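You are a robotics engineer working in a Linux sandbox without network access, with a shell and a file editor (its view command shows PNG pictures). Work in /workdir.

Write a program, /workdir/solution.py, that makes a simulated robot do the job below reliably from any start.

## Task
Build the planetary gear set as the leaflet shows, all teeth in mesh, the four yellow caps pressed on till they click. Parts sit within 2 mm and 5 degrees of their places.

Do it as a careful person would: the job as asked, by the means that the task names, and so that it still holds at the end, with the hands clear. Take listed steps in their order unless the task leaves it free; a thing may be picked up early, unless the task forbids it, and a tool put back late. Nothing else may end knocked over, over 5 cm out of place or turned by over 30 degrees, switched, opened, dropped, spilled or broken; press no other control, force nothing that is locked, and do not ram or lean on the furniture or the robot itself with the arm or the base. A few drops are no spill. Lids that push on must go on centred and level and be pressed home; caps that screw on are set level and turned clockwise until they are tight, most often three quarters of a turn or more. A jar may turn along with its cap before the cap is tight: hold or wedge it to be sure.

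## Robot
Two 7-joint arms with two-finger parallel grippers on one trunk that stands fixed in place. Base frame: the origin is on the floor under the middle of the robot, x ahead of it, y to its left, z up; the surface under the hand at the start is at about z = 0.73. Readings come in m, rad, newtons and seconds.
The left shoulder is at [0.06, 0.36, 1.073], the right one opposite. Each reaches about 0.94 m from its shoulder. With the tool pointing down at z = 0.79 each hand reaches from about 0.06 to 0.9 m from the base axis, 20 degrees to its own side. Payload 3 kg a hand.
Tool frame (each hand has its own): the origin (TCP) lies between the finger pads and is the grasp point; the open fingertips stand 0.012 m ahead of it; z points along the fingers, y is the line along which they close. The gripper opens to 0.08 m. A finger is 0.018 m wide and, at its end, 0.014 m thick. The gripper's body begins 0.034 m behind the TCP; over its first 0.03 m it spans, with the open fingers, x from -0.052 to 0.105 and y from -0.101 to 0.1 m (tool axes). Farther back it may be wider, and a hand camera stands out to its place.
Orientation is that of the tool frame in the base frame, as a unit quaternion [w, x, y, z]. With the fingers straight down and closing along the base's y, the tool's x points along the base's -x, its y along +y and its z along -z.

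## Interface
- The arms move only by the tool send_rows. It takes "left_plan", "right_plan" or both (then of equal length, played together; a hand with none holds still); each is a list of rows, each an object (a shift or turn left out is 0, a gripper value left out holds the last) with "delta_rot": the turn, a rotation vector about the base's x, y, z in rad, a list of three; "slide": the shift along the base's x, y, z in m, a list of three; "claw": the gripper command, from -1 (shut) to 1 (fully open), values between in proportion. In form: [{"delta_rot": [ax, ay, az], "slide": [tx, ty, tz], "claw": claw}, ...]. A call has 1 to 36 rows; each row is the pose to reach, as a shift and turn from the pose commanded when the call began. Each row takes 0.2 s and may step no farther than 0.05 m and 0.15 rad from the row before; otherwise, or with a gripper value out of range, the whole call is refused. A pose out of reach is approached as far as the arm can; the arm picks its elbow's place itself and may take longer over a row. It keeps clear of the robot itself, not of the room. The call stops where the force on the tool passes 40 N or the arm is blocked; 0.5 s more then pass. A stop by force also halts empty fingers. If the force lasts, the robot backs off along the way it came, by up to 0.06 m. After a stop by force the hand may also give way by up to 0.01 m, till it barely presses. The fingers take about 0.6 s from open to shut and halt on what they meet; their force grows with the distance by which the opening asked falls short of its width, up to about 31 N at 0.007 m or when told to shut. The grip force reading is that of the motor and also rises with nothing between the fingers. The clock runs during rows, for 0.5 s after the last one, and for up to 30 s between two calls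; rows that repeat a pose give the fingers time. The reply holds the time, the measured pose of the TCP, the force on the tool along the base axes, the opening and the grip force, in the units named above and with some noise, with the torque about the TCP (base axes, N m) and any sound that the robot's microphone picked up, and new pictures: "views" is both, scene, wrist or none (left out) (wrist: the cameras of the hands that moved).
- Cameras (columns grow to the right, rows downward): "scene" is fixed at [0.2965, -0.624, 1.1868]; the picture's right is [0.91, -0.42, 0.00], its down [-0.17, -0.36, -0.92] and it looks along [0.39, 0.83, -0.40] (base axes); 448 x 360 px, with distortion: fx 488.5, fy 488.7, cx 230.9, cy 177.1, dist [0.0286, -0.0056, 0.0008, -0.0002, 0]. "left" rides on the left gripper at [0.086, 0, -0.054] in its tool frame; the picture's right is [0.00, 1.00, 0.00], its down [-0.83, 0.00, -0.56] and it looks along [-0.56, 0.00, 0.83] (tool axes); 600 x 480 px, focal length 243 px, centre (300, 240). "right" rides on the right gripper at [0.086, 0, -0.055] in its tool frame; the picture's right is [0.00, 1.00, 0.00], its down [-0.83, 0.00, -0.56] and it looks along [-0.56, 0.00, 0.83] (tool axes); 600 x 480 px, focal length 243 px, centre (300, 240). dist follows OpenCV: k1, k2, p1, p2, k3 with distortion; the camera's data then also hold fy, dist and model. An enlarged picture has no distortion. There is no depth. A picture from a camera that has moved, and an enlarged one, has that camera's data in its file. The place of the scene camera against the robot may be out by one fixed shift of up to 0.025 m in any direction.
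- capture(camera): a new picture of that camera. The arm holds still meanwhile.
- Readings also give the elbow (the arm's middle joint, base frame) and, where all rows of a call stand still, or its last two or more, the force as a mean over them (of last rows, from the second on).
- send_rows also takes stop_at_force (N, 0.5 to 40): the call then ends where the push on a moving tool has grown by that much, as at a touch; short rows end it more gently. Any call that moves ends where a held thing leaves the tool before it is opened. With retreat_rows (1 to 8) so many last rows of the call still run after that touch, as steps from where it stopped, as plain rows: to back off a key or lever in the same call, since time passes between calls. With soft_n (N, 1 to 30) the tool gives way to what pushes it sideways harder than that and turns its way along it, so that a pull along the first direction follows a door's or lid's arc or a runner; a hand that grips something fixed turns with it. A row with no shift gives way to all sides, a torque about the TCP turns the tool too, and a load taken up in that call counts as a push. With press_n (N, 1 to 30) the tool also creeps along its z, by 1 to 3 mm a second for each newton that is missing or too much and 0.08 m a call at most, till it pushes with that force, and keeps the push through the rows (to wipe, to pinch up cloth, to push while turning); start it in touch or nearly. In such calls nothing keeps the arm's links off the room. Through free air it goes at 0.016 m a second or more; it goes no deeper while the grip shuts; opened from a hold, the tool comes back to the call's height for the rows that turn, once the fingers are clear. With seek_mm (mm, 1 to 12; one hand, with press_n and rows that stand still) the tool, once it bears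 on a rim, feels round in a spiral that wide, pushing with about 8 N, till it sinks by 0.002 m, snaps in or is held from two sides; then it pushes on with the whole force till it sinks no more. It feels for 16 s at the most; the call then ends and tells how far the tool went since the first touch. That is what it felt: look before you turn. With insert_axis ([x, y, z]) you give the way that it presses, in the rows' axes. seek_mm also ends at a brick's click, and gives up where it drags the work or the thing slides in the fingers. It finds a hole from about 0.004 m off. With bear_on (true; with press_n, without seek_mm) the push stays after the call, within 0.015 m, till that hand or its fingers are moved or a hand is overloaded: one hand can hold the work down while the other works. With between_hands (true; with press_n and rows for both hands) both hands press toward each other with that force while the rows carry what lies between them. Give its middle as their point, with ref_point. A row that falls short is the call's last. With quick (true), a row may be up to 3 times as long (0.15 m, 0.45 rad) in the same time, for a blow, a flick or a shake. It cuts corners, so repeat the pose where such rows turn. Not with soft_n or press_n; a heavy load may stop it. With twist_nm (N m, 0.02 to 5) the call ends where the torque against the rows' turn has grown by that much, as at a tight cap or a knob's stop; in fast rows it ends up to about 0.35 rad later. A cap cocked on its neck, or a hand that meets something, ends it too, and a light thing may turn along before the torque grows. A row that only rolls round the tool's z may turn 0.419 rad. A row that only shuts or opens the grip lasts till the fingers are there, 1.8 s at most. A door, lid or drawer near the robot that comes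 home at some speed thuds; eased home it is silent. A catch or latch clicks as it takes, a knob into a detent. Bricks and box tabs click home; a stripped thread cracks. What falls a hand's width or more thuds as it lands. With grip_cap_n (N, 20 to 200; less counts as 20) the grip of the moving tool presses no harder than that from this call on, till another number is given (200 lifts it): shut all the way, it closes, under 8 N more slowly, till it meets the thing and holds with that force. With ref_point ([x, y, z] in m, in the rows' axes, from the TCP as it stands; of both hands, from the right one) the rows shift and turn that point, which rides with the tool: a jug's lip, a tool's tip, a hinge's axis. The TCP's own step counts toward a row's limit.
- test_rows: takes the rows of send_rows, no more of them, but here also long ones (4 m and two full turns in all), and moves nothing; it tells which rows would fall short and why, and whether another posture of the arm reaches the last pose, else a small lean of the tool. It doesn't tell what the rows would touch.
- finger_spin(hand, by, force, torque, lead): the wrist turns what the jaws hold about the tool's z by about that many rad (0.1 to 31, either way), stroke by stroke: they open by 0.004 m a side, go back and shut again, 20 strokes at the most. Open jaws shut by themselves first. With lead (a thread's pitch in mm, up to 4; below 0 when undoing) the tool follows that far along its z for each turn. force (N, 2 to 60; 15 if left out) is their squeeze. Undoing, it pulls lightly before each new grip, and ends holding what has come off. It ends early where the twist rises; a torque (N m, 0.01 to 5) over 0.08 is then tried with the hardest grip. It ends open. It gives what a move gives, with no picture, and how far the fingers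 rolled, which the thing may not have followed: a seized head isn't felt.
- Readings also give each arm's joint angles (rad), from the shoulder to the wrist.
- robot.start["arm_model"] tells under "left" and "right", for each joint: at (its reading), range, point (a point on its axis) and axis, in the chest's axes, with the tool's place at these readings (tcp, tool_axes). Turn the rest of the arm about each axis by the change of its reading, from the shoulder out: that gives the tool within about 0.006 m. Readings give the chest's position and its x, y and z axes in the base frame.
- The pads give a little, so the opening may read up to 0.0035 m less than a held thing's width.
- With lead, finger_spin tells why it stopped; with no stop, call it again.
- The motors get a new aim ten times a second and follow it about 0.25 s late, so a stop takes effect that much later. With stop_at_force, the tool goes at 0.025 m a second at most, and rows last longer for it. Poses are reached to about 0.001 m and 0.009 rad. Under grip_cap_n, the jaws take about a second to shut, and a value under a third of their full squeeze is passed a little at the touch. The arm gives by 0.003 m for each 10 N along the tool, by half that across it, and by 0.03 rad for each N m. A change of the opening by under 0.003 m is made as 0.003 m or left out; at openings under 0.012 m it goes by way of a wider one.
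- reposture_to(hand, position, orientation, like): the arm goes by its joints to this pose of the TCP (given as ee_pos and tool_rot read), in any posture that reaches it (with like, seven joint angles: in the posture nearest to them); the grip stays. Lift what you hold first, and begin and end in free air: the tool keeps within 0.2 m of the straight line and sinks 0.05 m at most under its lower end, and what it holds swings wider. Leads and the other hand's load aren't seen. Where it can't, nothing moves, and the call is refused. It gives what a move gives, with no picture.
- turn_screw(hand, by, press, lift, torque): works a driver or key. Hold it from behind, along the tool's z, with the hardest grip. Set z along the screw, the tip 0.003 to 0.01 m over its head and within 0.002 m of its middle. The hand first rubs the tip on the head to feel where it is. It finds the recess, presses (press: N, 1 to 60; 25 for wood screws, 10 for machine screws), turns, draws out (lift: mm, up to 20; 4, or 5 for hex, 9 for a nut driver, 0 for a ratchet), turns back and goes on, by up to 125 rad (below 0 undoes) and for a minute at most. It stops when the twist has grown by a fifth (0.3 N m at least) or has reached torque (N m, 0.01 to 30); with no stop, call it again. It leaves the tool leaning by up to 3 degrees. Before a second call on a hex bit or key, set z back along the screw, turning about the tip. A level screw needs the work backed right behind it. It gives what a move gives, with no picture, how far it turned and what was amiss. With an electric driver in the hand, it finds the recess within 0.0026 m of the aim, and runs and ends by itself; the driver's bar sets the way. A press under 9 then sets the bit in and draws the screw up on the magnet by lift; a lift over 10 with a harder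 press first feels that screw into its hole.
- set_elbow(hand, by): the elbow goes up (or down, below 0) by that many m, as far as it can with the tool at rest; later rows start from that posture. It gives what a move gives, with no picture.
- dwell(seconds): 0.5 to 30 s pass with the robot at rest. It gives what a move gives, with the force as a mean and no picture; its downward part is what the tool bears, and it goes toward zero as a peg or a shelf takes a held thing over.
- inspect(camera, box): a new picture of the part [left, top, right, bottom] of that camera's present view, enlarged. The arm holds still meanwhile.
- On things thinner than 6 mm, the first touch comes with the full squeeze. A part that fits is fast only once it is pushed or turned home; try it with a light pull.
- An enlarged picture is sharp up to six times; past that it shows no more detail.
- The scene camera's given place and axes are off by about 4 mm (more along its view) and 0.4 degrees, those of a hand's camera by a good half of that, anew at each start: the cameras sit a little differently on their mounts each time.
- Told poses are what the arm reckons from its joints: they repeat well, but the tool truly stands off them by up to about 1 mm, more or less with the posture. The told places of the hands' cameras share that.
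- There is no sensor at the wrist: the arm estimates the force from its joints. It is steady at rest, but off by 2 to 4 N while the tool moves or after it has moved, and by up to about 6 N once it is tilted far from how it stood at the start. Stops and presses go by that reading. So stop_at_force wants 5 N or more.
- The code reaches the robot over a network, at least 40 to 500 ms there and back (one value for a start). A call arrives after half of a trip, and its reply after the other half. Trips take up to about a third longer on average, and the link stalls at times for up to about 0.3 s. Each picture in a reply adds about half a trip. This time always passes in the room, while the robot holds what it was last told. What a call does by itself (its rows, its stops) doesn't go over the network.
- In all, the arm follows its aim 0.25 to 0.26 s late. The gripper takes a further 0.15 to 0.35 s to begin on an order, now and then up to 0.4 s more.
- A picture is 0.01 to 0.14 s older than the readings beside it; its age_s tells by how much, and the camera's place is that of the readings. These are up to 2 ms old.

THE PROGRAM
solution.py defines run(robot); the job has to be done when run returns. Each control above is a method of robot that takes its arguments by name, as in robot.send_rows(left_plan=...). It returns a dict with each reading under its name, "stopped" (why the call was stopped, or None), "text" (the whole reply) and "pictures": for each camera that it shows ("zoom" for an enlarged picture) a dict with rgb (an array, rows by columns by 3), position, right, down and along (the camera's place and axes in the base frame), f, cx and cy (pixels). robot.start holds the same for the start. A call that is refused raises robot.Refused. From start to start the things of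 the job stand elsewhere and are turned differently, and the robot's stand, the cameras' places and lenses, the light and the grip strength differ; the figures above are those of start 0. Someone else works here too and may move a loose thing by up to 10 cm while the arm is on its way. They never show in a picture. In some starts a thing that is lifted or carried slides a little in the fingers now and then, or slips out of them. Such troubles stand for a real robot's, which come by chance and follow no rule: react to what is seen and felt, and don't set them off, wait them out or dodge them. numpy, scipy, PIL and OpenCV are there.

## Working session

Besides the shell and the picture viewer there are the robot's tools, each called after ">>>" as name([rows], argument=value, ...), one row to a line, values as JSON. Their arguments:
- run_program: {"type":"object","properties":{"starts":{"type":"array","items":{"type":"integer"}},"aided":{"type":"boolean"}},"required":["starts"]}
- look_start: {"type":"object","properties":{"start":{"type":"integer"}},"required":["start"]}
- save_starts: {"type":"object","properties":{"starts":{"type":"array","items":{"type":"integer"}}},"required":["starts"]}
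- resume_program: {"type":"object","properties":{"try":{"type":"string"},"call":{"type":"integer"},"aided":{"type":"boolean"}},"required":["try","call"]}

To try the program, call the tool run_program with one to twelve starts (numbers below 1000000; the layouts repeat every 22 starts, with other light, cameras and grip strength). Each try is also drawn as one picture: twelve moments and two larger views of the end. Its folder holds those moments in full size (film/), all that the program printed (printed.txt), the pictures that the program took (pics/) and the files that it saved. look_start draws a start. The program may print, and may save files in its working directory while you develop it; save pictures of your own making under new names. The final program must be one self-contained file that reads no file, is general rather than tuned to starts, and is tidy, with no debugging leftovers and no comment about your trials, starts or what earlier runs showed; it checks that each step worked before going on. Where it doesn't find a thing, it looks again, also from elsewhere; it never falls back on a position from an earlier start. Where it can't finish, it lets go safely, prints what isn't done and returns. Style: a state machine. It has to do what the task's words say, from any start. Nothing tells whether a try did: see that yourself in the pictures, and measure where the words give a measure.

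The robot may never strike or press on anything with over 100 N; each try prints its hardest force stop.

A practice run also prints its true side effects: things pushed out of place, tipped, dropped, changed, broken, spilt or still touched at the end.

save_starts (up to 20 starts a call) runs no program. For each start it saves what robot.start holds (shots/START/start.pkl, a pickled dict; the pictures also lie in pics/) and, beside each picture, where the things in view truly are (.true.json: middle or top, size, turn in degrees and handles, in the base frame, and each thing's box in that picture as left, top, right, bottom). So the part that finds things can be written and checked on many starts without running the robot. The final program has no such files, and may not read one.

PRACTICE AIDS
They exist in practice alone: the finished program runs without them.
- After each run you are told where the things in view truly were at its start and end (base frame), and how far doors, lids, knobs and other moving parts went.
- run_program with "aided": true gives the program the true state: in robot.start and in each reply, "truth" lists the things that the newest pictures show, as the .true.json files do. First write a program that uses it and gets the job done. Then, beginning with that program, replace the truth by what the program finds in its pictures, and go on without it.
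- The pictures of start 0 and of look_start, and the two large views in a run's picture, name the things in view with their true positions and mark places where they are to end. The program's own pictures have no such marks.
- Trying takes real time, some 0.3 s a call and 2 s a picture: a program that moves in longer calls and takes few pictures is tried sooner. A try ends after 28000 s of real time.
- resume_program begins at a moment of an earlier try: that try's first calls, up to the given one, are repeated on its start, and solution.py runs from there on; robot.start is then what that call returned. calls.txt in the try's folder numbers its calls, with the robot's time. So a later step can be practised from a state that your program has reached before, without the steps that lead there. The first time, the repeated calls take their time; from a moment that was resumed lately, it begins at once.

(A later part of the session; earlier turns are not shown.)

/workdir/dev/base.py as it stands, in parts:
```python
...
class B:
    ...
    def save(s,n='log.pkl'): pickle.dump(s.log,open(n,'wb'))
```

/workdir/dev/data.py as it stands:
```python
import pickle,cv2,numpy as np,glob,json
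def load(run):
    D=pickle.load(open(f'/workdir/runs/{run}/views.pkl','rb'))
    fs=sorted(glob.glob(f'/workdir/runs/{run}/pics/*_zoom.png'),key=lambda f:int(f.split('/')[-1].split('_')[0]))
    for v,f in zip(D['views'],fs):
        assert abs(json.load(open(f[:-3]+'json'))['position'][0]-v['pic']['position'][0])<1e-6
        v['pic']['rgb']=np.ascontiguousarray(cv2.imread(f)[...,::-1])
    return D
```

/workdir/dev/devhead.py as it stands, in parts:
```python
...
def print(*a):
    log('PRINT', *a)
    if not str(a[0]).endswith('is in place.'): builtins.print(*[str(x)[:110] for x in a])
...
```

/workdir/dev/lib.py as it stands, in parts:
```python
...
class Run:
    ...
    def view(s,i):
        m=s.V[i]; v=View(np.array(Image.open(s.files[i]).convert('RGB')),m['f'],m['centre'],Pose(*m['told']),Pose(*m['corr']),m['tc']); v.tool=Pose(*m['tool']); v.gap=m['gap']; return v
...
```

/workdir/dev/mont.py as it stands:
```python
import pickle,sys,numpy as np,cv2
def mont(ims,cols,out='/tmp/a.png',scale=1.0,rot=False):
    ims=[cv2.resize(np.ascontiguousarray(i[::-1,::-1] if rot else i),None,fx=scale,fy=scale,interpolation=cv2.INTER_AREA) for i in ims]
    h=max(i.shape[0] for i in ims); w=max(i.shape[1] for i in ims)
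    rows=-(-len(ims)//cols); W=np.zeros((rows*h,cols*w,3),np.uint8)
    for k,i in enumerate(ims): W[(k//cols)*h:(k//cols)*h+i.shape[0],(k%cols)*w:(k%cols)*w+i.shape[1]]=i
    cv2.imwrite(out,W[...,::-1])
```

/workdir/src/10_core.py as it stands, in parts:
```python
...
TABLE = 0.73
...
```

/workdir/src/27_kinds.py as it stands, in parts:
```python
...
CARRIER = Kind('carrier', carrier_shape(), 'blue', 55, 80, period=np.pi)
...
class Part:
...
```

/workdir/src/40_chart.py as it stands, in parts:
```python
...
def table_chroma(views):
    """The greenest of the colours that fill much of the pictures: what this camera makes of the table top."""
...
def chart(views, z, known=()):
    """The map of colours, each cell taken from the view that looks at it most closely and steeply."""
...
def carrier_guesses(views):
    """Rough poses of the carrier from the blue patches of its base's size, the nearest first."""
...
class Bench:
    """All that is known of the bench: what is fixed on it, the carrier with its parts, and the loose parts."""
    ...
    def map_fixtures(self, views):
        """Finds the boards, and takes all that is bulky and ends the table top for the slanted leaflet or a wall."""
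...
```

```bash
cd /workdir; cat src/70_job.py
```

```text
# ---------------------------------------------------------------- the job

FAIR, SURE = 0.72, 0.96   # support for a part, as a share of what it gets in a plain picture


class GiveUp(Exception):
    """The job cannot be finished."""


def hover(part, relief):
    """How far a part seems to be over what it rests on."""
    return relief.over(part.pose(part.kind.surface[::3]), -4 * MM).min()


def resting(part, view, relief):
    """A part's distance is poorly seen: slides it along the line of sight out of, or onto, what it rests on."""
    ray, height = unit(part.middle - view.camera.p), hover(part, relief)
    play = 0.6 * MM if part.kind.height > part.kind.radius else 7 * MM
    excess = (height - np.clip(height, -0.3 * MM, play)) * (abs(height) < 7 * MM)
    return Part(part.kind, part.pose.shifted(ray * excess / max(-ray[2], 0.4)))


def sight(view, kinds, point, slack, bench, doubtful):
    """The unknown part near the point that a view shows best, and the support for it."""
    relief = bench.relief(clutter=False)
    hidden, found = hidden_by(relief), [(None, 0.0)]
    for kind in kinds:
        taken = [part.middle for part in bench.parts() if part.kind is kind]
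        stand = THRUST_STAND if kind is THRUST else 0

        def possible(pose):
            part = Part(kind, pose)
            return (-4 * MM < hover(part, relief) < 25 * MM
                    and all(np.linalg.norm(part.middle - other) > 6 * MM for other in taken))

        low, high = relief.floors(point, slack + kind.size / 2) + [0, stand]
        count = 1 + int((high - low) * kind.radius / (0.17 * MM))
        fits = [search_part(view, kind, [*point[:2], z + kind.height / 2], slack, hidden, taken, possible)
                for z in low + (np.arange(count) + 0.5) / count * (high - low)]
        fits += [refine_around(view, kind, part.pose, hidden) for part in doubtful if part.kind is kind]
        log('   examine', point * 1e3, kind.name, [(round(quality(m), 2), round(deg(p.tilt)), round(1e3 * hover(Part(kind, p), relief), 1)) for p, m in fits])  #dev
        for pose, matches in fits:
            part, support = resting(Part(kind, pose), view, relief), quality(matches) / kind.clarity
            part.matches = matches  #dev
            if possible(pose) and (support > SURE or hover(part, relief) < 5 * MM + stand):
                found.append((part, support))
    return max(found, key=lambda sighting: sighting[1])


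class Job:
    """A state machine: each state is a method that returns the next one."""

    TRIES_PER_SEAT = 12

    def __init__(self, robot):
        self.arms = {side: Arm(robot, side) for side in SHOULDERS}
        self.arm = self.arms['left']   # the one at work; the other one rests
        self.bench = Bench()
        self.kind = self.pin = None    # the seat that is being filled
        self.part = self.grasp = None  # the part for it, and how it is taken
        self.held = None               # its pose in the tool's frame while it is held
        self.seating = None            # how it is to be put on its seat
        self.last_seen = None
        self.earlier = []              # the grasps that were made for this seat
        self.tries = self.doubts = 0

    def run(self, state):
        while state:
            log_state(self, state)  #dev
            try:
                state = state()
            except Trouble as trouble:
                print('Trouble:', trouble)
                state = self.recover

    def count_try(self):
        self.tries += 1
        if self.tries > self.TRIES_PER_SEAT:
            raise GiveUp('the %s could not be put in its place' % self.kind.name)

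    # ---- moving and looking

    def use(self, side):
        if self.arm.side != side:
            self.go_to_rest()
            self.arm = self.arms[side]

    def go_to_rest(self):
        if np.linalg.norm(self.arm.pose.p - self.arm.rest.p) > 0.01:
            self.arm.follow(self.arm.route(self.arm.rest, self.bench.relief()) or [self.arm.rest])

    def go_to_first(self, options, relief, ahead=lambda option: [option.tool]):
        """Of some options, goes to the first pose of the first one whose poses the arm can all reach."""
        refused = []
        for option in options:
            if any(option.resembles(other) for other in refused):
                continue
            self.use(option.side)
            first, *rest = ahead(option)
            route = self.arm.route(first, relief)
            if route and self.arm.can_follow(route + rest):
                self.arm.follow(route)
                return option
            refused.append(option)
            if len(refused) > 15:
                break
        return None

    def go_and_face(self, point, distance, side=None, **wishes):
        """Takes a camera to where it sees the point well. Tells whether there is such a place."""
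        relief = self.bench.relief()
        options = []
        for arm in [self.arms[side]] if side else self.arms.values():
            options += view_options(arm, point, distance, relief, **wishes)[:60]
        options.sort(key=lambda option: option.cost + 0.5 * (option.side != self.arm.side))
        return self.go_to_first(options, relief) is not None

    def wide_views(self, points):
        return [self.arm.look_wide() for point in points
                if self.go_and_face(point, 0.27, yaws=rad([-30, 0, 30]), pitches=(-10, 0, 10, 20), angles=(20,))]

    def tiles(self, rows):
        """Points on the table whose wide views cover these rows of it, from left to right."""
        columns = CORNER[1] + MM * np.flatnonzero(self.bench.top[cell_of(self.bench.carrier.pose.p)[0]])
        return [np.array([x, y, TABLE]) for k, y in enumerate(span(columns[-1] - 0.2, columns[0] + 0.2, 0.23))
                for x in rows[::1 if k % 2 else -1]]

    def examine(self, point, kinds, slack=16 * MM):
        """The unknown part of one of these kinds near the point, or None. If in doubt, two views have to agree."""
        size, eyes, doubtful, wishes = max(kind.size for kind in kinds), [], [], {}
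        low, high = self.bench.relief(clutter=False).floors(point, slack + size / 2)
        aim = np.array([*point[:2], (low + high + kinds[0].height) / 2])
        for _ in range(3):
            face = functools.partial(self.go_and_face, aim, 0.15 + size / 2, self.arm.side if eyes else None, avoid=eyes)
            if not (wishes and face(**wishes) or face()):
                break
            view = self.arm.look(aim, size + slack + 3 * MM + (high - low) / 4)
            eyes.append(view.camera.p)
            part, support = sight(view, kinds, point, slack + size / 16, self.bench, doubtful)
            if part: log_fit(view, part.kind, part.pose, part.matches, 'examine hover %.1f support %.2f' % (hover(part, self.bench.relief(clutter=False)) * 1e3, support))  #dev
            if support > SURE or support > FAIR and any(part.agrees_with(other, 4.5 * MM) for other in doubtful):
                return part
            if support > FAIR:
                doubtful.append(part)
                along = np.arctan2(part.pose.axis[1], part.pose.axis[0]) + rad([0, 180])
                wishes = dict(yaws=along, pitches=(0, 15), angles=(38,)) if np.sin(part.pose.tilt) > 0.7 else {}
            elif support < 0.5 or len(eyes) > 1:
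                break
        return None

    def take_stock(self, views):
        """Looks closely at every spot in the views that may be a part that is still missing."""
        bench, tried = self.bench, []
        for kind in bench.missing():
            for point in bench.spots(views, kind)[:kind.count + 8]:
                alike = [other for other in bench.missing() if other.colour == kind.colour
                         and other.size < 2 * kind.size and kind.size < 2 * other.size]
                taken = [part.middle for part in bench.loose if part.kind is not RING] + tried
                if kind in alike and all(np.linalg.norm((point - other)[:2]) > 13 * MM for other in taken):
                    bench.add_loose(self.examine(point, alike))
                    tried.append(point)
            if kind.colour != 'grey' or kind is RING:
                tried = []

    def look_over(self, points):
        views = self.wide_views(points)
        if views:
            self.take_stock(views)
            self.bench.map_clutter(views)

    def look_on_carrier(self):
        """Looks for a grey part that has dropped onto the grey carrier, where its colour does not give it away."""
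        carrier = self.bench.carrier
        dropped = self.earlier and np.linalg.norm(self.last_seen - carrier.middle) < 0.2
        for k in range(1 if self.kind is RING else 4):
            if dropped and self.kind.colour == 'grey' and self.kind in self.bench.missing():
                point = carrier.middle + heading(carrier.pose.yaw + (k + 0.5) * np.pi / 2) * 0.03 * (self.kind is not RING)
                self.bench.add_loose(self.examine(point, [self.kind], 45 * MM if self.kind is RING else 30 * MM))

    def find_carrier(self, views):
        """Finds the carrier in wide views and fits it, with what is on it, in a close one."""
        bench, whole = self.bench, assembly(self.bench.seats)
        former = bench.carrier.pose.yaw
        for guess in carrier_guesses(views):
            pose = bench.carrier.pose = Pose(guess.p, turn(UP * (former + wrap(guess.yaw - former, np.pi / 2))))
            if self.go_and_face(bench.carrier.middle, 0.2, self.arm.side):
                view = self.arm.look(bench.carrier.middle, 0.1)
                fits = []
                for angle in rad([0, 90, -90]):
                    rough, _ = refine([view], whole, pose.turned(UP * angle, pose.p), 7 * MM, hidden_by(), level=True)
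                    fits.append(refine_around(view, whole, rough, hidden_by(), level=True))
                bench.carrier.pose, matches = max(fits, key=lambda fit: evidence(fit[1]))
                log_fit(view, CARRIER, bench.carrier.pose, matches, 'find carrier')  #dev
                if quality(matches) > 0.3:
                    return
        raise GiveUp('the carrier was not found')

    def calibrate(self):
        """Finds the true place of the working hand's camera from views of the carrier."""
        arm, carrier = self.arm, self.bench.carrier
        ahead = 0.6 * bearing_of(arm.side, carrier.pose.p)
        views = []
        for round_of_views in (((-52, 0), (0, -15), (52, 0)), ((25, 15), (-25, 15))):
            for yaw, pitch in round_of_views:
                yaws = ahead + rad([yaw - 10, yaw, yaw + 10])
                if self.go_and_face(carrier.middle, 0.17, arm.side, yaws=yaws, pitches=(pitch, pitch + 10)):
                    views.append(arm.look(carrier.middle, 0.075))
            if len(views) > 1:
                start = Pose([*carrier.pose.p[:2], TABLE], carrier.pose.R)
                pose, correction, support = fit_carrier_and_mount(views, start, Pose())
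                log('   calibrated', arm.side, pose.p * 1e3, deg(pose.yaw), correction.p * 1e3, deg(rotvec(correction.R)), support)  #dev
                if support > 0.35:
                    carrier.pose, arm.correction = pose, correction
                    return
        raise GiveUp('the %s camera could not be calibrated' % arm.side)

    def fit_held(self, view):
        """Updates the held part's pose in the hand from a picture. Tells whether it was seen there."""
        kind, expected = self.kind, self.arm.pose @ self.held
        hidden = hidden_by()
        pose, matches = refine([view], kind, expected, 1.5 * MM, hidden)
        if kind.period and kind is not PLATE:
            pose, matches = refine([view], kind, best_phase([view], kind, pose, hidden), 0.5 * MM, hidden)
        if quality(matches) < FAIR * kind.clarity:
            other = search_part(view, kind, kind.middle(expected), 10 * MM, hidden)
            pose, matches = max((pose, matches), other, key=lambda fit: evidence(fit[1]))
        if kind.two_sided and pose.axis @ expected.axis < 0:
            pose = kind.end_for_end(pose)
        log_fit(view, kind, pose, matches, 'held moved %s %.1f' % (expected.local(pose.p) * 1e3, deg(np.arccos(min(1, pose.axis @ expected.axis)))))  #dev
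        if quality(matches) < 0.35:
            return False
        self.hold_at(self.arm.pose.inv() @ pose)
        return True

    def hold_at(self, held):
        self.held = held
        self.arm.load = None if held is None else held(self.kind.outline[::1 + len(self.kind.outline) // 80])

    def check_grip(self):
        if self.grasp.hold.is_empty(self.arm.gap):
            raise Trouble('the %s has left the fingers' % self.kind.name)

    def let_go(self, gap):
        self.last_seen = self.kind.middle(self.arm.pose @ self.held)
        self.arm.set_gap(self.grasp.hold.loosened(self.arm.gap, gap))
        self.hold_at(None)

    def height_over_seat(self, view, kind, pin):
        """How far above its seat the picture shows the part; None if it is not on its pin."""
        seat = self.bench.seat(kind, pin)
        hidden = hidden_by(self.bench.relief(self.bench.carrier, clutter=False), self.bench.carrier)
        fits = []
        for height in span(0, kind.entry - kind.seat, 2.5 * MM):
            pose = seat.shifted(UP * height)
            if kind.period and kind is not PLATE:
                pose = best_phase([view], kind, pose, hidden)
            fits.append(refine([view], kind, pose, 1.2 * MM, hidden, every=2))
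        pose, matches = max(fits, key=lambda fit: evidence(fit[1]))
        ray = unit(kind.middle(pose) - view.camera.p)
        on_axis = pose.shifted(ray * ((seat.p - pose.p)[:2] @ ray[:2]) / (ray[:2] @ ray[:2]))
        log_fit(view, kind, pose, matches, 'seat off %s height %.2f' % ((pose.p - seat.p) * 1e3, (on_axis.p[2] - seat.p[2]) * 1e3))  #dev
        if quality(matches) < 0.3 or np.linalg.norm((pose.p - seat.p)[:2]) > 3 * MM:
            return None
        return max(on_axis.p[2] - seat.p[2], np.sin(pose.tilt) * kind.radius - MM)

    def fit_carrier(self, view, *parts):
        """Updates the carrier's pose and its gears' phase. Tells whether it was seen about where it should be."""
        carrier = self.bench.carrier
        start = Pose([*carrier.pose.p[:2], TABLE], carrier.pose.R)
        pose, matches = refine_around(view, assembly(self.bench.seats), start, hidden_by(*parts), level=True)
        log_fit(view, CARRIER, pose, matches, 'carrier moved %s %.2f' % ((pose.p - carrier.pose.p) * 1e3, deg(pose.yaw - carrier.pose.yaw)))  #dev
        if quality(matches) < 0.35 or abs(pose.p[2] - TABLE) > 2.5 * MM:
            return False
        carrier.pose = pose
        if self.kind in (PLANET, RING):
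            self.bench.note_teeth(view, hidden_by(self.bench.relief(carrier, clutter=False), *parts))
            log('   mesh %.0f (%.0f)' % (deg(np.angle(self.bench.mesh)), abs(self.bench.mesh)))  #dev
        return True

    def overview(self):
        """Wide views of the table from high up, from more places if the carrier is not in the first ones."""
< truncated lines 282-285 >
...0.1, 5), (0.5, 0.1, -5))):
            for arm, own in views.items():
                for x, y, pitch in stations:
                    arm.follow([Pose([x, np.copysign(y, arm.rest.p[1]), arm.rest.p[2]], tool_axes(0, rad(pitch)))])
                    own.append(arm.look_wide(full=True))
                arm.follow([arm.rest])
                arm.table_chroma = table_chroma(own)
                for view in own:
                    view.table_chroma = arm.table_chroma
            if carrier_guesses(sum(views.values(), [])):
                return views
        raise GiveUp('the carrier was not found')

    # ---- the states

    def look_around(self):
        """Finds the carrier, calibrates both cameras on it, and maps the bench and its parts."""
        bench, overview = self.bench, self.overview()
        views = sum(overview.values(), [])
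        bench.carrier = Part(CARRIER, carrier_guesses(views)[0])
        bench.map_fixtures(views)
        self.use('right')
        self.find_carrier(views)
        for side in ('right', 'left'):
            self.use(side)
            self.calibrate()
            for view in overview[self.arm]:
                view.camera = view.told @ self.arm.correction
        survey = self.wide_views(self.tiles([0.6, 0.82]))
        bench.map_fixtures(views + survey)
        self.take_stock(survey)
        bench.map_fixtures(views + survey)
        bench.map_clutter(survey)
        log_bench(bench)  #dev
        return self.choose

    def choose(self):
        """Picks the part for the next seat and a way to take it, and brings the open hand over it."""
        bench = self.bench
        if bench.next_seat() != (self.kind, self.pin):
            (self.kind, self.pin), self.tries, self.doubts, self.earlier = bench.next_seat(), 0, 0, []
        if self.kind is None:
            return self.finish
        self.count_try()
        parts = [part for part in bench.loose if part.kind is self.kind]
        if not parts:
            return self.search
        parts.sort(key=lambda part: (part is not self.part, round(part.pose.tilt, 1)))
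        for clutter in (True, False):
            for self.part in parts:
                plans = plans_for(self.part, bench.seat(self.kind, self.pin), bench.relief(self.part, clutter=clutter))
                plans.sort(key=lambda plan: plan.cost + sum(plan.resembles(other) for other in self.earlier))
                self.grasp = self.go_to_first(
                    plans, bench.relief(), lambda plan: [plan.tool.shifted(30 * MM * way_in(plan.tool.R)), plan.tool])
                if self.grasp:
                    log_plan(self)  #dev
                    return self.take
        raise GiveUp('no hand can take the %s' % self.kind.name)

    def take(self):
        """Checks that the part is still there, closes the fingers on it and lifts it."""
        arm, part, kind, grasp = self.arm, self.part, self.kind, self.grasp
        arm.set_gap(grasp.gap)
        arm.clicked = False
        relief = self.bench.relief(part, clutter=False)
        view = arm.look(part.middle, kind.size + 6 * MM)
        pose, matches = refine_around(view, kind, part.pose, hidden_by(relief))
        seen = resting(Part(kind, pose), view, relief)
        shift = seen.middle - part.middle
        log_fit(view, kind, pose, matches, 'pregrasp shift %s' % (shift * 1e3))  #dev
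        if quality(matches) > FAIR * kind.clarity and seen.agrees_with(part, 6 * MM):
            part.pose, goal = seen.pose, grasp.tool.shifted(shift)
        elif self.doubts:
            goal = grasp.tool
        else:
            self.doubts, self.last_seen = 1, part.middle
            self.bench.loose.remove(part)
            return self.locate
        self.doubts, self.last_seen = 0, part.middle
        self.bench.loose.remove(part)
        arm.move(goal.shifted(way_in(goal.R) * 20 * MM), pace=0.01)
        arm.move(goal, pace=3 * MM, stop_at_force=10)
        self.earlier.append(grasp)
        if np.linalg.norm(arm.pose.p - goal.p) > 3.5 * MM:
            raise Trouble('the fingers did not get to the %s' % kind.name)
        arm.set_gap(grasp.hold.GRIP)
        if not grasp.hold.reads_as(arm.gap):
            raise Trouble('the fingers did not close on the %s as planned' % kind.name)
        self.hold_at(arm.pose.inv() @ part.pose)
        arm.rise(np.clip(15 * MM - relief.over(arm.pose(arm.load), 8 * MM).min(), 20 * MM, 60 * MM))
        self.check_grip()
        if not self.fit_held(arm.look(kind.middle(arm.pose @ self.held), kind.size + 6 * MM)):
            return self.set_down
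        return self.carry if grasp.direct else self.set_down

    def set_down(self):
        """Puts the held part on the bare table, as upright as the hand can, for a better grasp."""
        arm, relief = self.arm, self.bench.relief()
        gap = self.grasp.hold.opening(PARKING_PLAY)
        options = parking_options(arm.side, self.kind, self.held, gap, self.bench.free_spot(), relief)
        option = self.go_to_first(options, relief, lambda o: [o.tool.shifted(UP * (o.rise + 15 * MM)), o.tool])
        if option is None:
            raise GiveUp('there is no room to put the %s down' % self.kind.name)
        self.check_grip()
        self.fit_held(arm.look(self.kind.middle(arm.pose @ self.held), self.kind.size + 6 * MM))
        above = (arm.pose @ self.held)(self.kind.outline)[:, 2].min() - TABLE
        log('   park tilt %.0f rise %.1f above %.1f' % (deg((arm.pose @ self.held).tilt), option.rise * 1e3, above * 1e3))  #dev
        arm.move(arm.pose.shifted(-UP * (above - option.rise)), pace=2 * MM, stop_at_force=10)
        self.let_go(option.gap)
        arm.rise(0.04)
        return self.locate

    def carry(self):
        """Brings the held part over its seat."""
        arm, kind, relief = self.arm, self.kind, self.bench.relief()
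        gap = self.grasp.hold.opening(SEATING_PLAY, passing=False)
        options = seating_options(arm.side, kind, self.held, gap, self.bench.seat(kind, self.pin), relief)
        lift = CARRIER.height + 5 * MM - kind.seat
        self.seating = self.go_to_first(options, relief, lambda o: [o.tool.shifted(UP * lift), o.tool])
        return self.line_up if self.seating else self.set_down

    def seated_tool(self):
        """The tool's pose when the held part is on its seat: as planned, but turned a little for teeth or holes."""
        seat = self.bench.seat(self.kind, self.pin)
        spin = rotvec(seat.R.T @ self.seating.tool.R @ self.held.R)[2]
        if self.kind.period:
            spin -= np.clip(wrap(spin, self.kind.period), -rad(7), rad(7))
        return seat @ Pose(R=turn(UP * spin)) @ self.held.inv()

    def hovering_tool(self):
        return self.seated_tool().shifted(UP * (self.kind.entry + 4 * MM - self.kind.seat))

    def above_seat(self):
        """How far the highest point of the held part's foot is over its seat."""
        part = self.arm.pose @ self.held
        return part.p[2] + np.sin(part.tilt) * self.kind.radius - self.bench.seat(self.kind, self.pin).p[2]

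    def look_at_work(self):
        """A picture of the held part and of what lies under it."""
        middle = self.kind.middle(self.arm.pose @ self.held)
        return self.arm.look(middle - UP * 15 * MM, max(self.kind.size + 10 * MM, 45 * MM))

    def line_up(self):
        """Sees part and carrier in one picture, and trims the hand till the part hangs true over its pin."""
        arm, kind = self.arm, self.kind
        for _ in range(4):
            self.check_grip()
            view = self.look_at_work()
            if not self.fit_held(view):
                return self.set_down
            if not self.fit_carrier(view, Part(kind, arm.pose @ self.held)):
                return self.refind_carrier
            goal = self.hovering_tool()
            if goal.axis @ self.seating.tool.axis < np.cos(rad(8)):
                self.count_try()
                return self.carry
            off, askew = arm.pose(self.held.p) - goal(self.held.p), np.linalg.norm(rotvec(goal.R @ arm.pose.R.T))
            log('   off', off * 1e3, 'askew %.1f' % deg(askew), 'phase %.0f' % (360 * wrap((goal @ self.held).yaw - self.bench.seat(kind, self.pin).yaw, kind.period or 1) / (kind.period or 1)))  #dev
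            if np.linalg.norm(off[:2]) < 0.6 * MM and abs(off[2]) < 2 * MM and askew < rad(1.2):
                break
            arm.move(Pose([*goal.p[:2], max(goal.p[2], arm.pose.p[2] - MM)], goal.R), goal, pace=6 * MM)
        return self.insert

    def insert(self):
        """Lowers the part onto its seat. It lets go once the part is there, or well on its pin to slide home."""
        arm, kind, rise = self.arm, self.kind, self.seating.rise
        seated, hovering = self.seated_tool(), self.hovering_tool()
        arm.move(seated.shifted(UP * {CAP: 2 * MM, RING: rise - 2 * MM}.get(kind, rise)), pace=2.5 * MM, stop_at_force=10)
        self.bench.mesh /= 10
        self.check_grip()
        log('   above seat %.1f' % (self.above_seat() * 1e3), ((arm.pose @ self.held).p - self.bench.seat(kind, self.pin).p) * 1e3)  #dev
        if kind in (PLANET, RING) and rise + 2.5 * MM < self.above_seat() < 20 * MM:
            turns = [arm.pose.turned(UP * kind.period * share, seated(self.held.p)) for share in (0.25, -0.25, 0)]
            arm.move(*turns, pace=3 * MM, press_n=6, insert_axis=[0, 0, -1])
            log('   above seat %.1f' % (self.above_seat() * 1e3))  #dev
        if kind in (RING, PLATE):
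            self.fit_held(self.look_at_work())
            log('   above seat %.1f' % (self.above_seat() * 1e3))  #dev
        if self.above_seat() > (rise + 5 * MM if kind in (PLANET, RING, PLATE) else kind.entry - kind.seat - 2 * MM):
            arm.move(Pose([*arm.pose.p[:2], hovering.p[2]], arm.pose.R), pace=4 * MM)
            self.count_try()
            return self.line_up if self.tries % 4 else self.set_down
        if kind is CAP:
            arm.move(seated.shifted(-UP * 9 * MM), pace=MM, stop_at_force=26)
        self.let_go(self.seating.gap)
        arm.move(arm.pose.shifted(UP * 8 * MM), arm.pose.shifted(UP * (CARRIER.height + 25 * MM - kind.seat)), pace=8 * MM)
        return self.check

    def check(self):
        """Looks whether the part sits on its seat."""
        arm, kind, bench = self.arm, self.kind, self.bench
        eyes = []
        for look in range(2):
            seat = bench.seat(kind, self.pin)
            if look and not self.go_and_face(kind.middle(seat), 0.14, arm.side, pitches=(0, 10, 20), angles=(38,), avoid=eyes):
                break
            view = arm.look(kind.middle(seat), max(kind.size + 10 * MM, 45 * MM))
            eyes.append(view.camera.p)
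            self.fit_carrier(view, Part(kind, seat))
            height = self.height_over_seat(view, kind, self.pin)
            if height is not None and height < 1.2 * MM and (kind is not CAP or arm.clicked):
                bench.seats.append((kind, self.pin))
                print('The %s is in place.' % kind.name)
                return self.choose
        if height is not None and kind is CAP:
            return self.press
        self.last_seen = kind.middle(seat) + UP * (height or 0)
        return self.locate

    def press(self):
        """Presses the cap home with the shut fingertips."""
        arm, bench = self.arm, self.bench
        self.count_try()
        held = Pose([0, 0, 12 * MM + CAP.height], DOWN)
        relief = bench.relief()
        options = seating_options(arm.side, CAP, held, 0, bench.seat(CAP, self.pin), relief)
        arm.set_gap(0)
        option = self.go_to_first(options, relief, lambda o: [o.tool.shifted(UP * 12 * MM), o.tool])
        if option:
            reply = arm.move(option.tool.shifted(-UP * 12 * MM), pace=MM, stop_at_force=32)
            arm.clicked |= bool(reply['stopped']) and arm.pose.p[2] < option.tool.p[2] + MM
            arm.rise(0.04)
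        return self.check

    def locate(self):
        """Finds out how the part lies, where it was last seen."""
        self.part = self.examine(self.last_seen, [self.kind], 22 * MM)
        self.bench.add_loose(self.part)
        return self.choose if self.part else self.search

    def search(self):
        """Looks for a missing part: round where it was last seen, on the carrier, then all over the table."""
        self.doubts = 0
        near = [] if self.last_seen is None else [np.array([*self.last_seen[:2], TABLE])]
        for look in (lambda: self.look_over(near), self.look_on_carrier,
                     lambda: self.look_over(self.tiles([0.6, 0.82])),
                     lambda: self.look_over(self.tiles([0.42, 0.7, 0.9]))):
            if self.kind in self.bench.missing():
                look()
        if not any(part.kind is self.kind for part in self.bench.loose):
            raise GiveUp('a %s is missing' % self.kind.name)
        return self.choose

    def refind_carrier(self):
        self.count_try()
        self.arm.rise(0.04)
        if self.go_and_face(self.bench.carrier.pose.p, 0.3, self.arm.side):
            self.find_carrier([self.arm.look_wide()])
        return self.carry

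    def recover(self):
        """Gets the hand clear after trouble, and goes on from what is then found."""
        arm, kind = self.arm, self.kind
        if kind is None:
            self.tries += 1
            if self.tries > 3:
                raise GiveUp('the bench could not be looked over')
            arm.rise(0.03)
            self.go_to_rest()
            self.bench = Bench()
            return self.look_around
        self.count_try()
        if self.held is not None and not self.grasp.hold.is_empty(arm.gap):
            arm.rise(0.03)
            return self.set_down
        if self.held is not None:
            fallen = kind.middle(arm.pose @ self.held)
            self.last_seen = np.array([*fallen[:2], self.bench.ground[cell_of(fallen)] + kind.height / 2])
            self.hold_at(None)
            if np.linalg.norm((fallen - self.bench.seat(kind, self.pin).p)[:2]) < 6 * MM:
                arm.rise(0.04)
                return self.check
        elif self.grasp:
            arm.set_gap(self.grasp.hold.loosened(arm.gap, self.grasp.gap))
        arm.rise(0.04, way_in(arm.pose.R))
        return self.locate if kind in self.bench.missing() and self.last_seen is not None else self.choose

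    def finish(self):
        self.go_to_rest()
        print('The gear set is built.')

    def stop_safely(self):
        """Puts down what is held and takes the hand out of the way."""
        arm = self.arm
        with contextlib.suppress(GiveUp, Trouble):
            if self.held is not None:
                self.set_down()
        if self.held is not None:
            arm.move(arm.pose.shifted(-UP * 0.15), pace=4 * MM, stop_at_force=10)
            self.let_go(self.grasp.hold.opening(PARKING_PLAY))
        arm.rise(0.05)
        with contextlib.suppress(Trouble):
            self.go_to_rest()
```

```bash
cd /workdir; cat dev/lib.py; python3 - <<'E'
from PIL import Image
import glob
fs=sorted(glob.glob('runs/014_start40/pics/*.png'))
ims=[Image.open(f).convert('RGB').resize((600,480)) for f in fs]
W=Image.new('RGB',(1800,1440))
for i,im in enumerate(ims): W.paste(im,((i%3)*600,(i//3)*480))
W.save('/tmp/a.png'); print(fs)
E
```

```text
import os; os.environ['OPENBLAS_NUM_THREADS']='1'; os.environ['OMP_NUM_THREADS']='1'
import sys,pickle,glob,time
sys.path.insert(0,'/workdir/dev')
for _f in sorted(glob.glob('/workdir/src/[0-8]*.py')): exec(compile(open(_f).read(),_f,'exec'))
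cv2.setNumThreads(1)
def log(*a): print(*a)
from mont import mont
from data import load
np.set_printoptions(precision=2,suppress=True,linewidth=200)
def mkview(pic,corr=Pose()):
    M=np.array([pic['right'],pic['down'],pic['along']]).T; u,_,vt=np.linalg.svd(M)
    return View(pic['rgb'],pic['f'],(pic['cx']-.5,pic['cy']-.5),Pose(pic['position'],u@vt),corr)
def overlay(v,shape,pose,hidden=None,fine=True,z=1):
    m=Matches(v,shape,pose,1.5,hidden,fine); im=cv2.resize(v.rgb,None,fx=z,fy=z,interpolation=cv2.INTER_CUBIC)
    for p,w in zip(m.pixels,m.weight):
        cv2.circle(im,tuple(np.round(((p+.5)*z-.5)*8).astype(int)),8,(0,255,0) if w>0.25 else (255,0,255),-1,cv2.LINE_AA,3)
    return im
KN=dict(thrust=THRUST,sun=SUN,bush=BUSH,planet=PLANET,ring=RING,plate=PLATE,cap=CAP,bearing=BEARING,carrier=CARRIER)
TN={'thrust ring':THRUST,'sun gear':SUN,'flanged bush':BUSH,'planet gear':PLANET,'ring gear':RING,'carrier plate':PLATE,'retaining cap':CAP,'pilot bearing':BEARING,'planet carrier':CARRIER}
KINDS=LEAFLET_ORDER
RUNS=[r.split('/')[-1] for r in sorted(glob.glob('/workdir/runs/00[56]*'))]

import gzip,json
from PIL import Image
class Run:
    def __init__(s,name):
        s.dir='/workdir/runs/'+name; s.V=pickle.load(open(s.dir+'/views.pkl','rb')); s.files=sorted(glob.glob(s.dir+'/pics/*_zoom.png'),key=lambda f:int(f.split('/')[-1].split('_')[0]))
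    def view(s,i):
        m=s.V[i]; v=View(np.array(Image.open(s.files[i]).convert('RGB')),m['f'],m['centre'],Pose(*m['told']),Pose(*m['corr']),m['tc']); v.tool=Pose(*m['tool']); v.gap=m['gap']; return v
    def hidden(s,i,*things): return hidden_by(*things)
    def drawn(s,i,which=None):
        im=s.view(i).rgb.copy()
        for k,f in enumerate(s.V[i]['fits']):
            if which is None or k in which:
                for p,w in zip(f['pixels'],f['weight']): cv2.circle(im,tuple(np.round(p*8).astype(int)),8,(0,255,0) if w>0.25 else (255,0,255),-1,cv2.LINE_AA,3)
        return im
    def fit(s,i,name):
        return [Pose(*f['pose']) for f in s.V[i]['fits'] if f['kind'].startswith(name)][-1]
    def bench(s,call):
        f=[f for f in sorted(glob.glob(s.dir+'/state*.gz')) if int(f[-11:-7])<=call][-1]; return bench_from(pickle.load(gzip.open(f)),np.load(s.dir+'/bench.npz'))
BYNAME={k.name:k for k in LEAFLET_ORDER}
def bench_from(S,Z):
    B=Bench(); B.ground,B.top,B.bare=Z['ground'],Z['top'],Z['bare']; B.carrier=Part(CARRIER,Pose(*S['carrier'])); B.seats=[(BYNAME[k],p) for k,p in S['seats']]
    B.loose=[Part(BYNAME[k],Pose(*p)) for k,p in S['loose']]; B.posts=S['posts']; B.mesh=S.get('mesh',0j); B.clutter=np.unpackbits(S['clutter'])[:CELLS[0]*CELLS[1]].reshape(CELLS)>0; return B
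['runs/014_start40/pics/000_left.png', 'runs/014_start40/pics/000_right.png', 'runs/014_start40/pics/000_scene.png', 'runs/014_start40/pics/005_zoom.png', 'runs/014_start40/pics/007_zoom.png', 'runs/014_start40/pics/011_zoom.png', 'runs/014_start40/pics/013_zoom.png']
```

View /tmp/a.png

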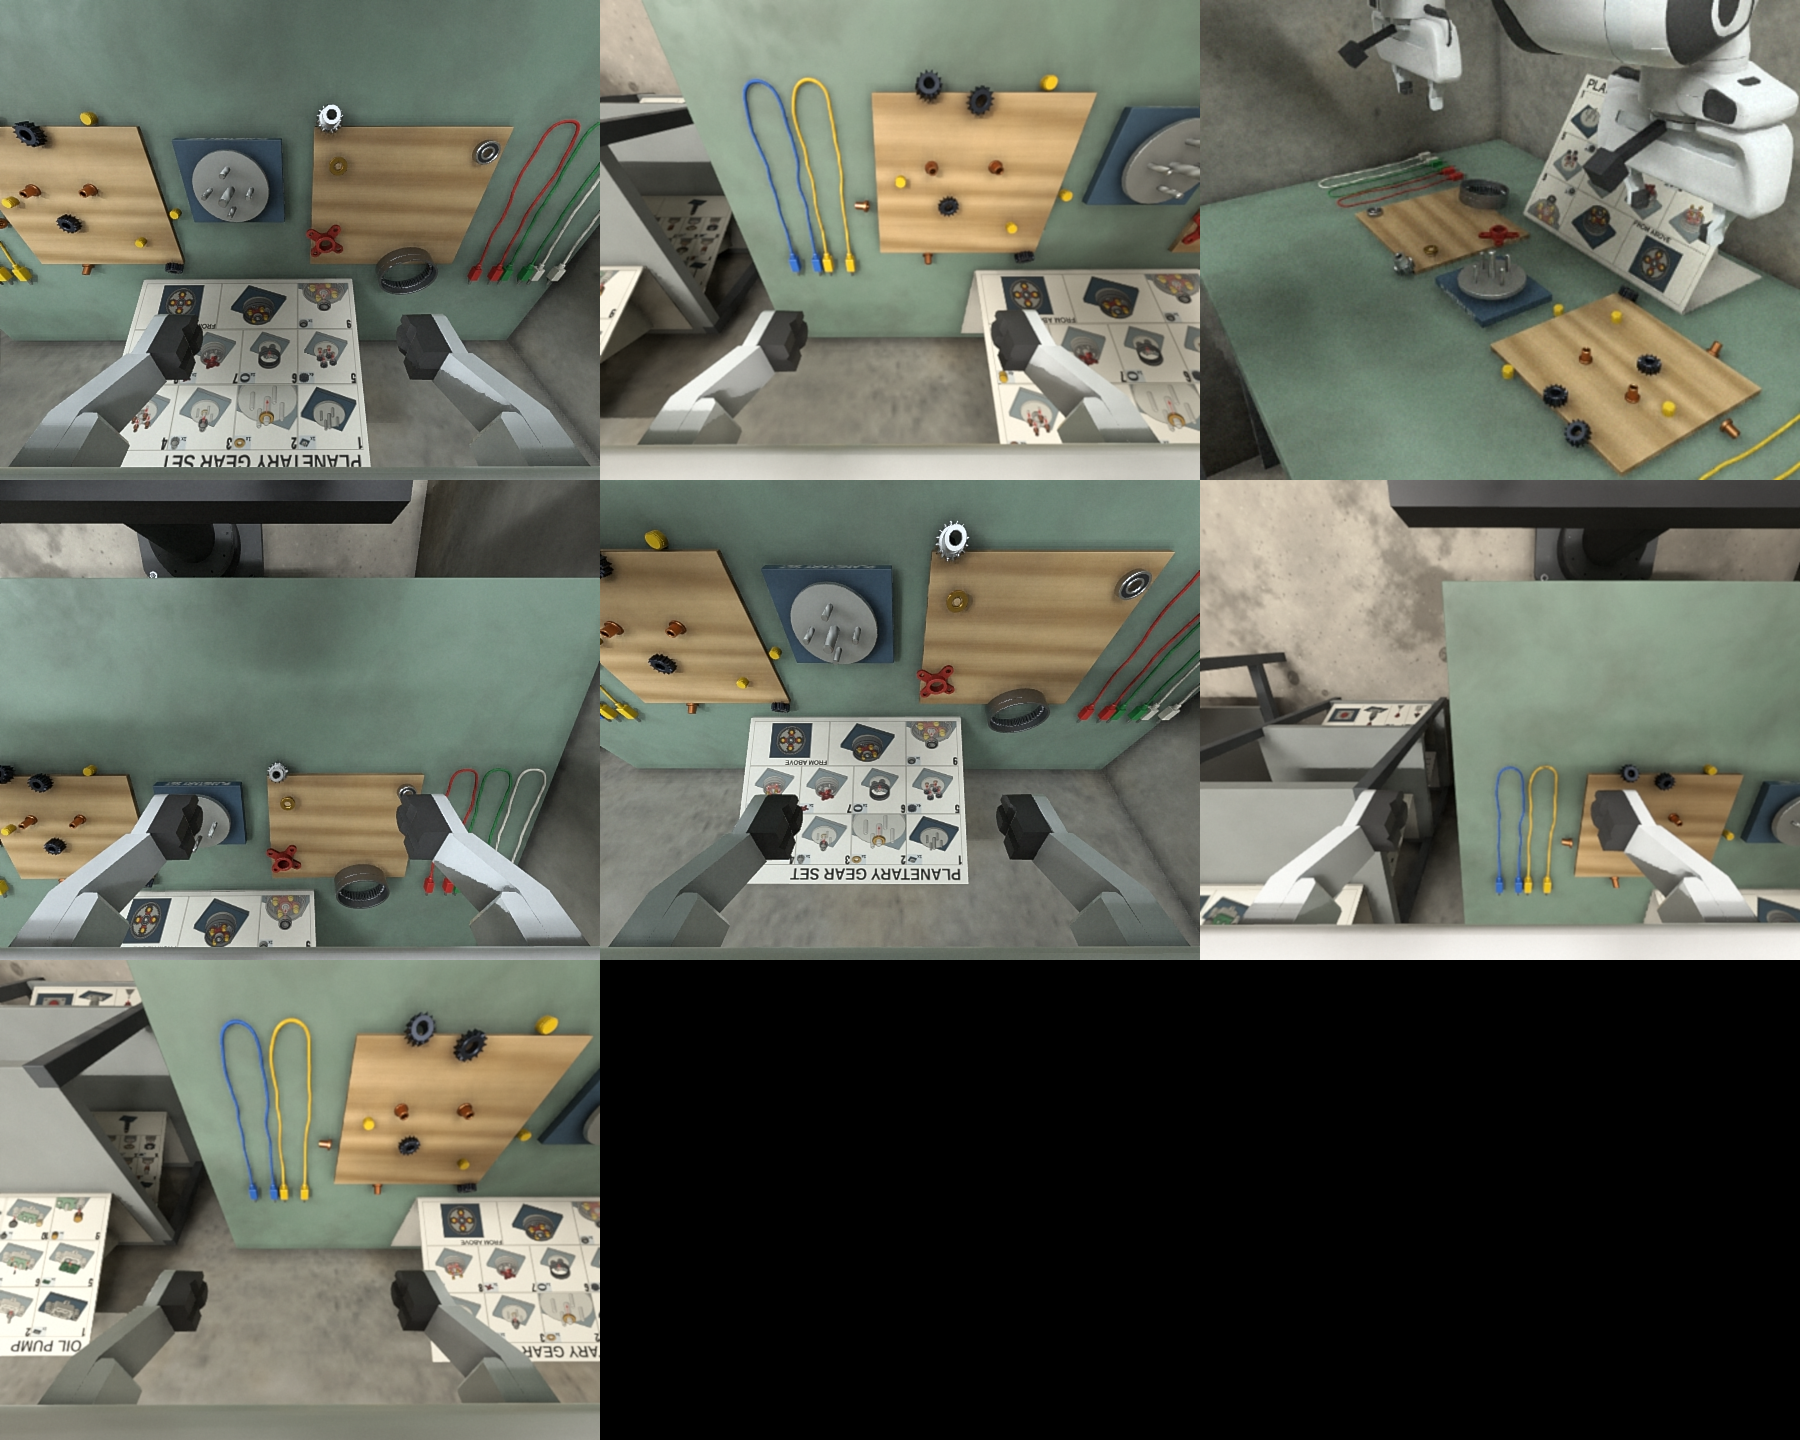

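```bash
cd /workdir; sed -n 278,290p src/70_job.py; cat src/60_arm.py; cat > dev/t10.py <<'E'
from lib import *
R=Run('014_start40')
vs=[R.view(i) for i in range(4)]
print([v.table_chroma for v in vs])
for own in (vs[:2],vs[2:]):
    tc=table_chroma(own); print(tc)
    for v in own: v.table_chroma=tc
g=carrier_guesses(vs); print([p.p for p in g])
B=Bench(); B.carrier=Part(CARRIER,g[0]); B.map_fixtures(vs)
lab=chart(vs,TABLE)
pal=np.array([[0,0,0],[0,160,0],[200,150,80],[200,200,0],[255,255,0],[255,120,0],[255,0,0],[150,150,150],[0,0,255],[255,0,255],[255,255,255]],np.uint8)
h=np.clip((B.ground-TABLE)*1500,0,255).astype(np.uint8)
Image.fromarray(np.vstack([pal[lab],np.dstack([h,B.top*np.uint8(128),h])])).resize((875,1050)).save('/tmp/a.png')
E
cd dev; python3 t10.py
```

```text
        return True

    def overview(self):
        """Wide views of the table from high up, from more places if the carrier is not in the first ones."""
        views = {arm: [] for arm in self.arms.values()}
        for arm in views:
            arm.follow([arm.rest], gap=WIDE_OPEN)
        for stations in (((0.38, 0.36, -15), (0.55, 0.27, 15)), ((0.6, 0.1, 5), (0.5, 0.1, -5))):
            for arm, own in views.items():
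                for x, y, pitch in stations:
                    arm.follow([Pose([x, np.copysign(y, arm.rest.p[1]), arm.rest.p[2]], tool_axes(0, rad(pitch)))])
                    own.append(arm.look_wide(full=True))
                arm.follow([arm.rest])
# ---------------------------------------------------------------- one arm with its camera

class Trouble(Exception):
    """A move did not go as planned."""


def camera_pose(picture):
    u, _, vt = np.linalg.svd(np.array([picture['right'], picture['down'], picture['along']]).T)
    return Pose(picture['position'], u @ vt)


class Arm:
    FREE_ROWS = 300   # rows of the picture that the fingers never reach
    CLIMB = 0.02      # how far the hand rises or sinks in a row while it travels

    def __init__(self, robot, side):
        self.robot, self.side = robot, side
        self.read(robot.start)
        picture = robot.start['pictures'][side]
        self.f, self.size = picture['f'], np.array(picture['rgb'].shape[1::-1])
        self.mount = self.pose.inv() @ camera_pose(picture)
        self.correction = Pose()      # the camera's true place in its told frame
        self.table_chroma = None
        self.load = None              # points of a held part, in the tool's frame
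        self.clicked = False          # set when a move is heard to snap something home
        self.rest = Pose([0.38, SHOULDERS[side][1], 1.03], DOWN)

    def read(self, reply):
        w, x, y, z = reply[self.side + '_tool_rot']
        self.pose = Pose(reply[self.side + '_ee_pos'], Rotation.from_quat([x, y, z, w]).as_matrix())
        self.gap = reply[self.side + '_finger_gap']
        self.elbow = np.array(reply[self.side + '_elbow'])

    def elbow_swing(self):
        """How far the elbow stands outward of the upright plane through shoulder and wrist."""
        shoulder = SHOULDERS[self.side]
        outward = unit(np.cross(UP, self.pose.p - WRIST * self.pose.axis - shoulder)) * np.sign(shoulder[1])
        return (self.elbow - shoulder) @ outward

    def mind_elbow(self):
        """Raises an elbow that has drifted sideways, where it could meet a wall or a shelf."""
        if abs(self.elbow_swing()) > 0.07:
            self.read(self.robot.set_elbow(hand=self.side, by=0.1))
            log('   elbow raised, now %.0f' % (self.elbow_swing() * 1e3))  #dev

    def hand_points(self, gap):
        return np.vstack([finger_points(gap), BODY] + ([] if self.load is None else [self.load]))

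    def rows(self, poses, gap=None):
        rows = [{'slide': (pose.p - self.pose.p).tolist(), 'delta_rot': rotvec(pose.R @ self.pose.R.T).tolist()}
                for pose in poses]
        claw = {} if gap is None else {'claw': float(np.clip(2 * gap / WIDE_OPEN - 1, -1, 1))}
        return {self.side + '_plan': [{**row, **claw} for row in rows]}

    def move(self, *poses, pace=0.03, gap=None, **options):
        """Goes straight from pose to pose, `pace` metres to a row. Returns the last reply."""
        poses = list(poses)
        while poses:
            steps, last = [], self.pose
            while poses and len(steps) < 36 and np.linalg.norm(rotvec(last.R @ self.pose.R.T)) < 2.5:
                shift, spin = poses[0].p - last.p, rotvec(poses[0].R @ last.R.T)
                count = np.ceil(max(np.linalg.norm(shift) / pace, np.linalg.norm(spin) / min(0.14, 12 * pace)))
                last = poses.pop(0) if count <= 1 else Pose(last.p + shift / count, turn(spin / count) @ last.R)
                steps.append(last)
            reply = self.robot.send_rows(**self.rows(steps, gap), **options)
            self.read(reply)
            self.clicked |= 'snap' in reply['text']
            log_move(self, steps[-1], reply, options)  #dev
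            if reply['stopped'] or np.linalg.norm(self.pose.p - steps[-1].p) > 0.03:
                break
        return reply

    def set_gap(self, gap):
        self.move(self.pose, gap=gap)

    def rise(self, by, direction=UP):
        self.move(self.pose.shifted(by * direction), pace=0.01)

    def route(self, goal, relief):
        """Poses that lead to the goal, climbing where the relief asks for it; None if there is no way."""
        ends = (self.pose, goal)
        leans = np.array([lean_and_yaw(end.R)[0] for end in ends])
        yaws = [wrist_turn(self.side, end.p, end.R) + bearing_of(self.side, end.p) for end in ends]
        turning = abs(yaws[1] - yaws[0]) + np.linalg.norm(leans[1] - leans[0])
        count = 1 + int(max(np.linalg.norm(goal.p - self.pose.p) / 0.03, turning / 0.12))
        share = np.linspace(0, 1, 4 * count + 1)
        p = self.pose.p + np.outer(share, goal.p - self.pose.p)
        R = turn(leans[0] + np.outer(share, leans[1] - leans[0])) @ tool_axes(yaws[0] + share * (yaws[1] - yaws[0]))
        needed = p[:, 2] + 12 * MM - relief.clearance(p, R, self.hand_points(self.gap), 8 * MM)
        rows_apart = count * np.abs(share[:, None] - share)
        level = np.max(needed - self.CLIMB * np.maximum(rows_apart - 1.5, 0), axis=1)
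        if level.max() > 1.1:
            return None
        p[:, 2] = np.maximum(p[:, 2], level)
        poses = [Pose(*place) for place in zip(p[::4], R[::4])]
        up = poses[:1] * 2 if level[0] > self.pose.p[2] else []
        down = poses[-1:] + [goal] if level[-1] > goal.p[2] else []
        return up + poses[1:] + down

    def can_follow(self, poses):
        poses = poses[::-(1 + len(poses) // 36)][::-1]
        text = self.robot.test_rows(**self.rows(poses))['text']
        if 'short' in text: log('   test', text[:200])  #dev
        return 'short' not in text

    def follow(self, poses, gap=None):
        """Travels through free air, and raises Trouble if something is in the way."""
        self.mind_elbow()
        reply = self.move(*poses, pace=0.04, gap=gap)
        if not reply['stopped'] and np.linalg.norm(self.pose.p - poses[-1].p) > 3 * MM:
            reply = self.move(poses[-1])
        if reply['stopped']:
            raise Trouble(reply['stopped'])

    def picture(self, left, top, height):
        box = [int(left), int(top), int(left + height * 5 // 4), int(top + height)]
        picture = self.robot.inspect(camera=self.side, box=box)['pictures']['zoom']
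        view = View(picture['rgb'], picture['f'], (picture['cx'] - 0.5, picture['cy'] - 0.5), camera_pose(picture),
                    self.correction, self.table_chroma)
        self.pose = view.told @ self.mount.inv()
        view.tool, view.gap = self.pose, self.gap
        log_view(self, view)  #dev
        return view

    def look(self, point, radius):
        """An enlarged picture of all within the radius of the point."""
        seen = (self.pose @ self.mount @ self.correction).local(point)
        half = np.clip(self.f * radius * np.linalg.norm(seen) / seen[2] ** 2, 40, self.size[1] / 2) // 4 * 4
        corner = self.size / 2 + self.f * seen[:2] / seen[2] - [1.25 * half, half]
        return self.picture(*np.clip(corner, 0, self.size - [2.5 * half, 2 * half]), 2 * half)

    def look_wide(self, full=False):
        """A picture of what lies in front of the fingers: enlarged, or at the camera's full width."""
        if not full:
            return self.picture((self.size[0] - 1.25 * self.FREE_ROWS) / 2, 0, self.FREE_ROWS)
        view = self.picture(0, 0, self.size[1])
        view.rgb = view.rgb[:self.FREE_ROWS]
        return view
[None, None, None, None]
[-0.16 -0.1 ]
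[-0.11 -0.14]
[array([0.62, 0.18, 0.73])]
```

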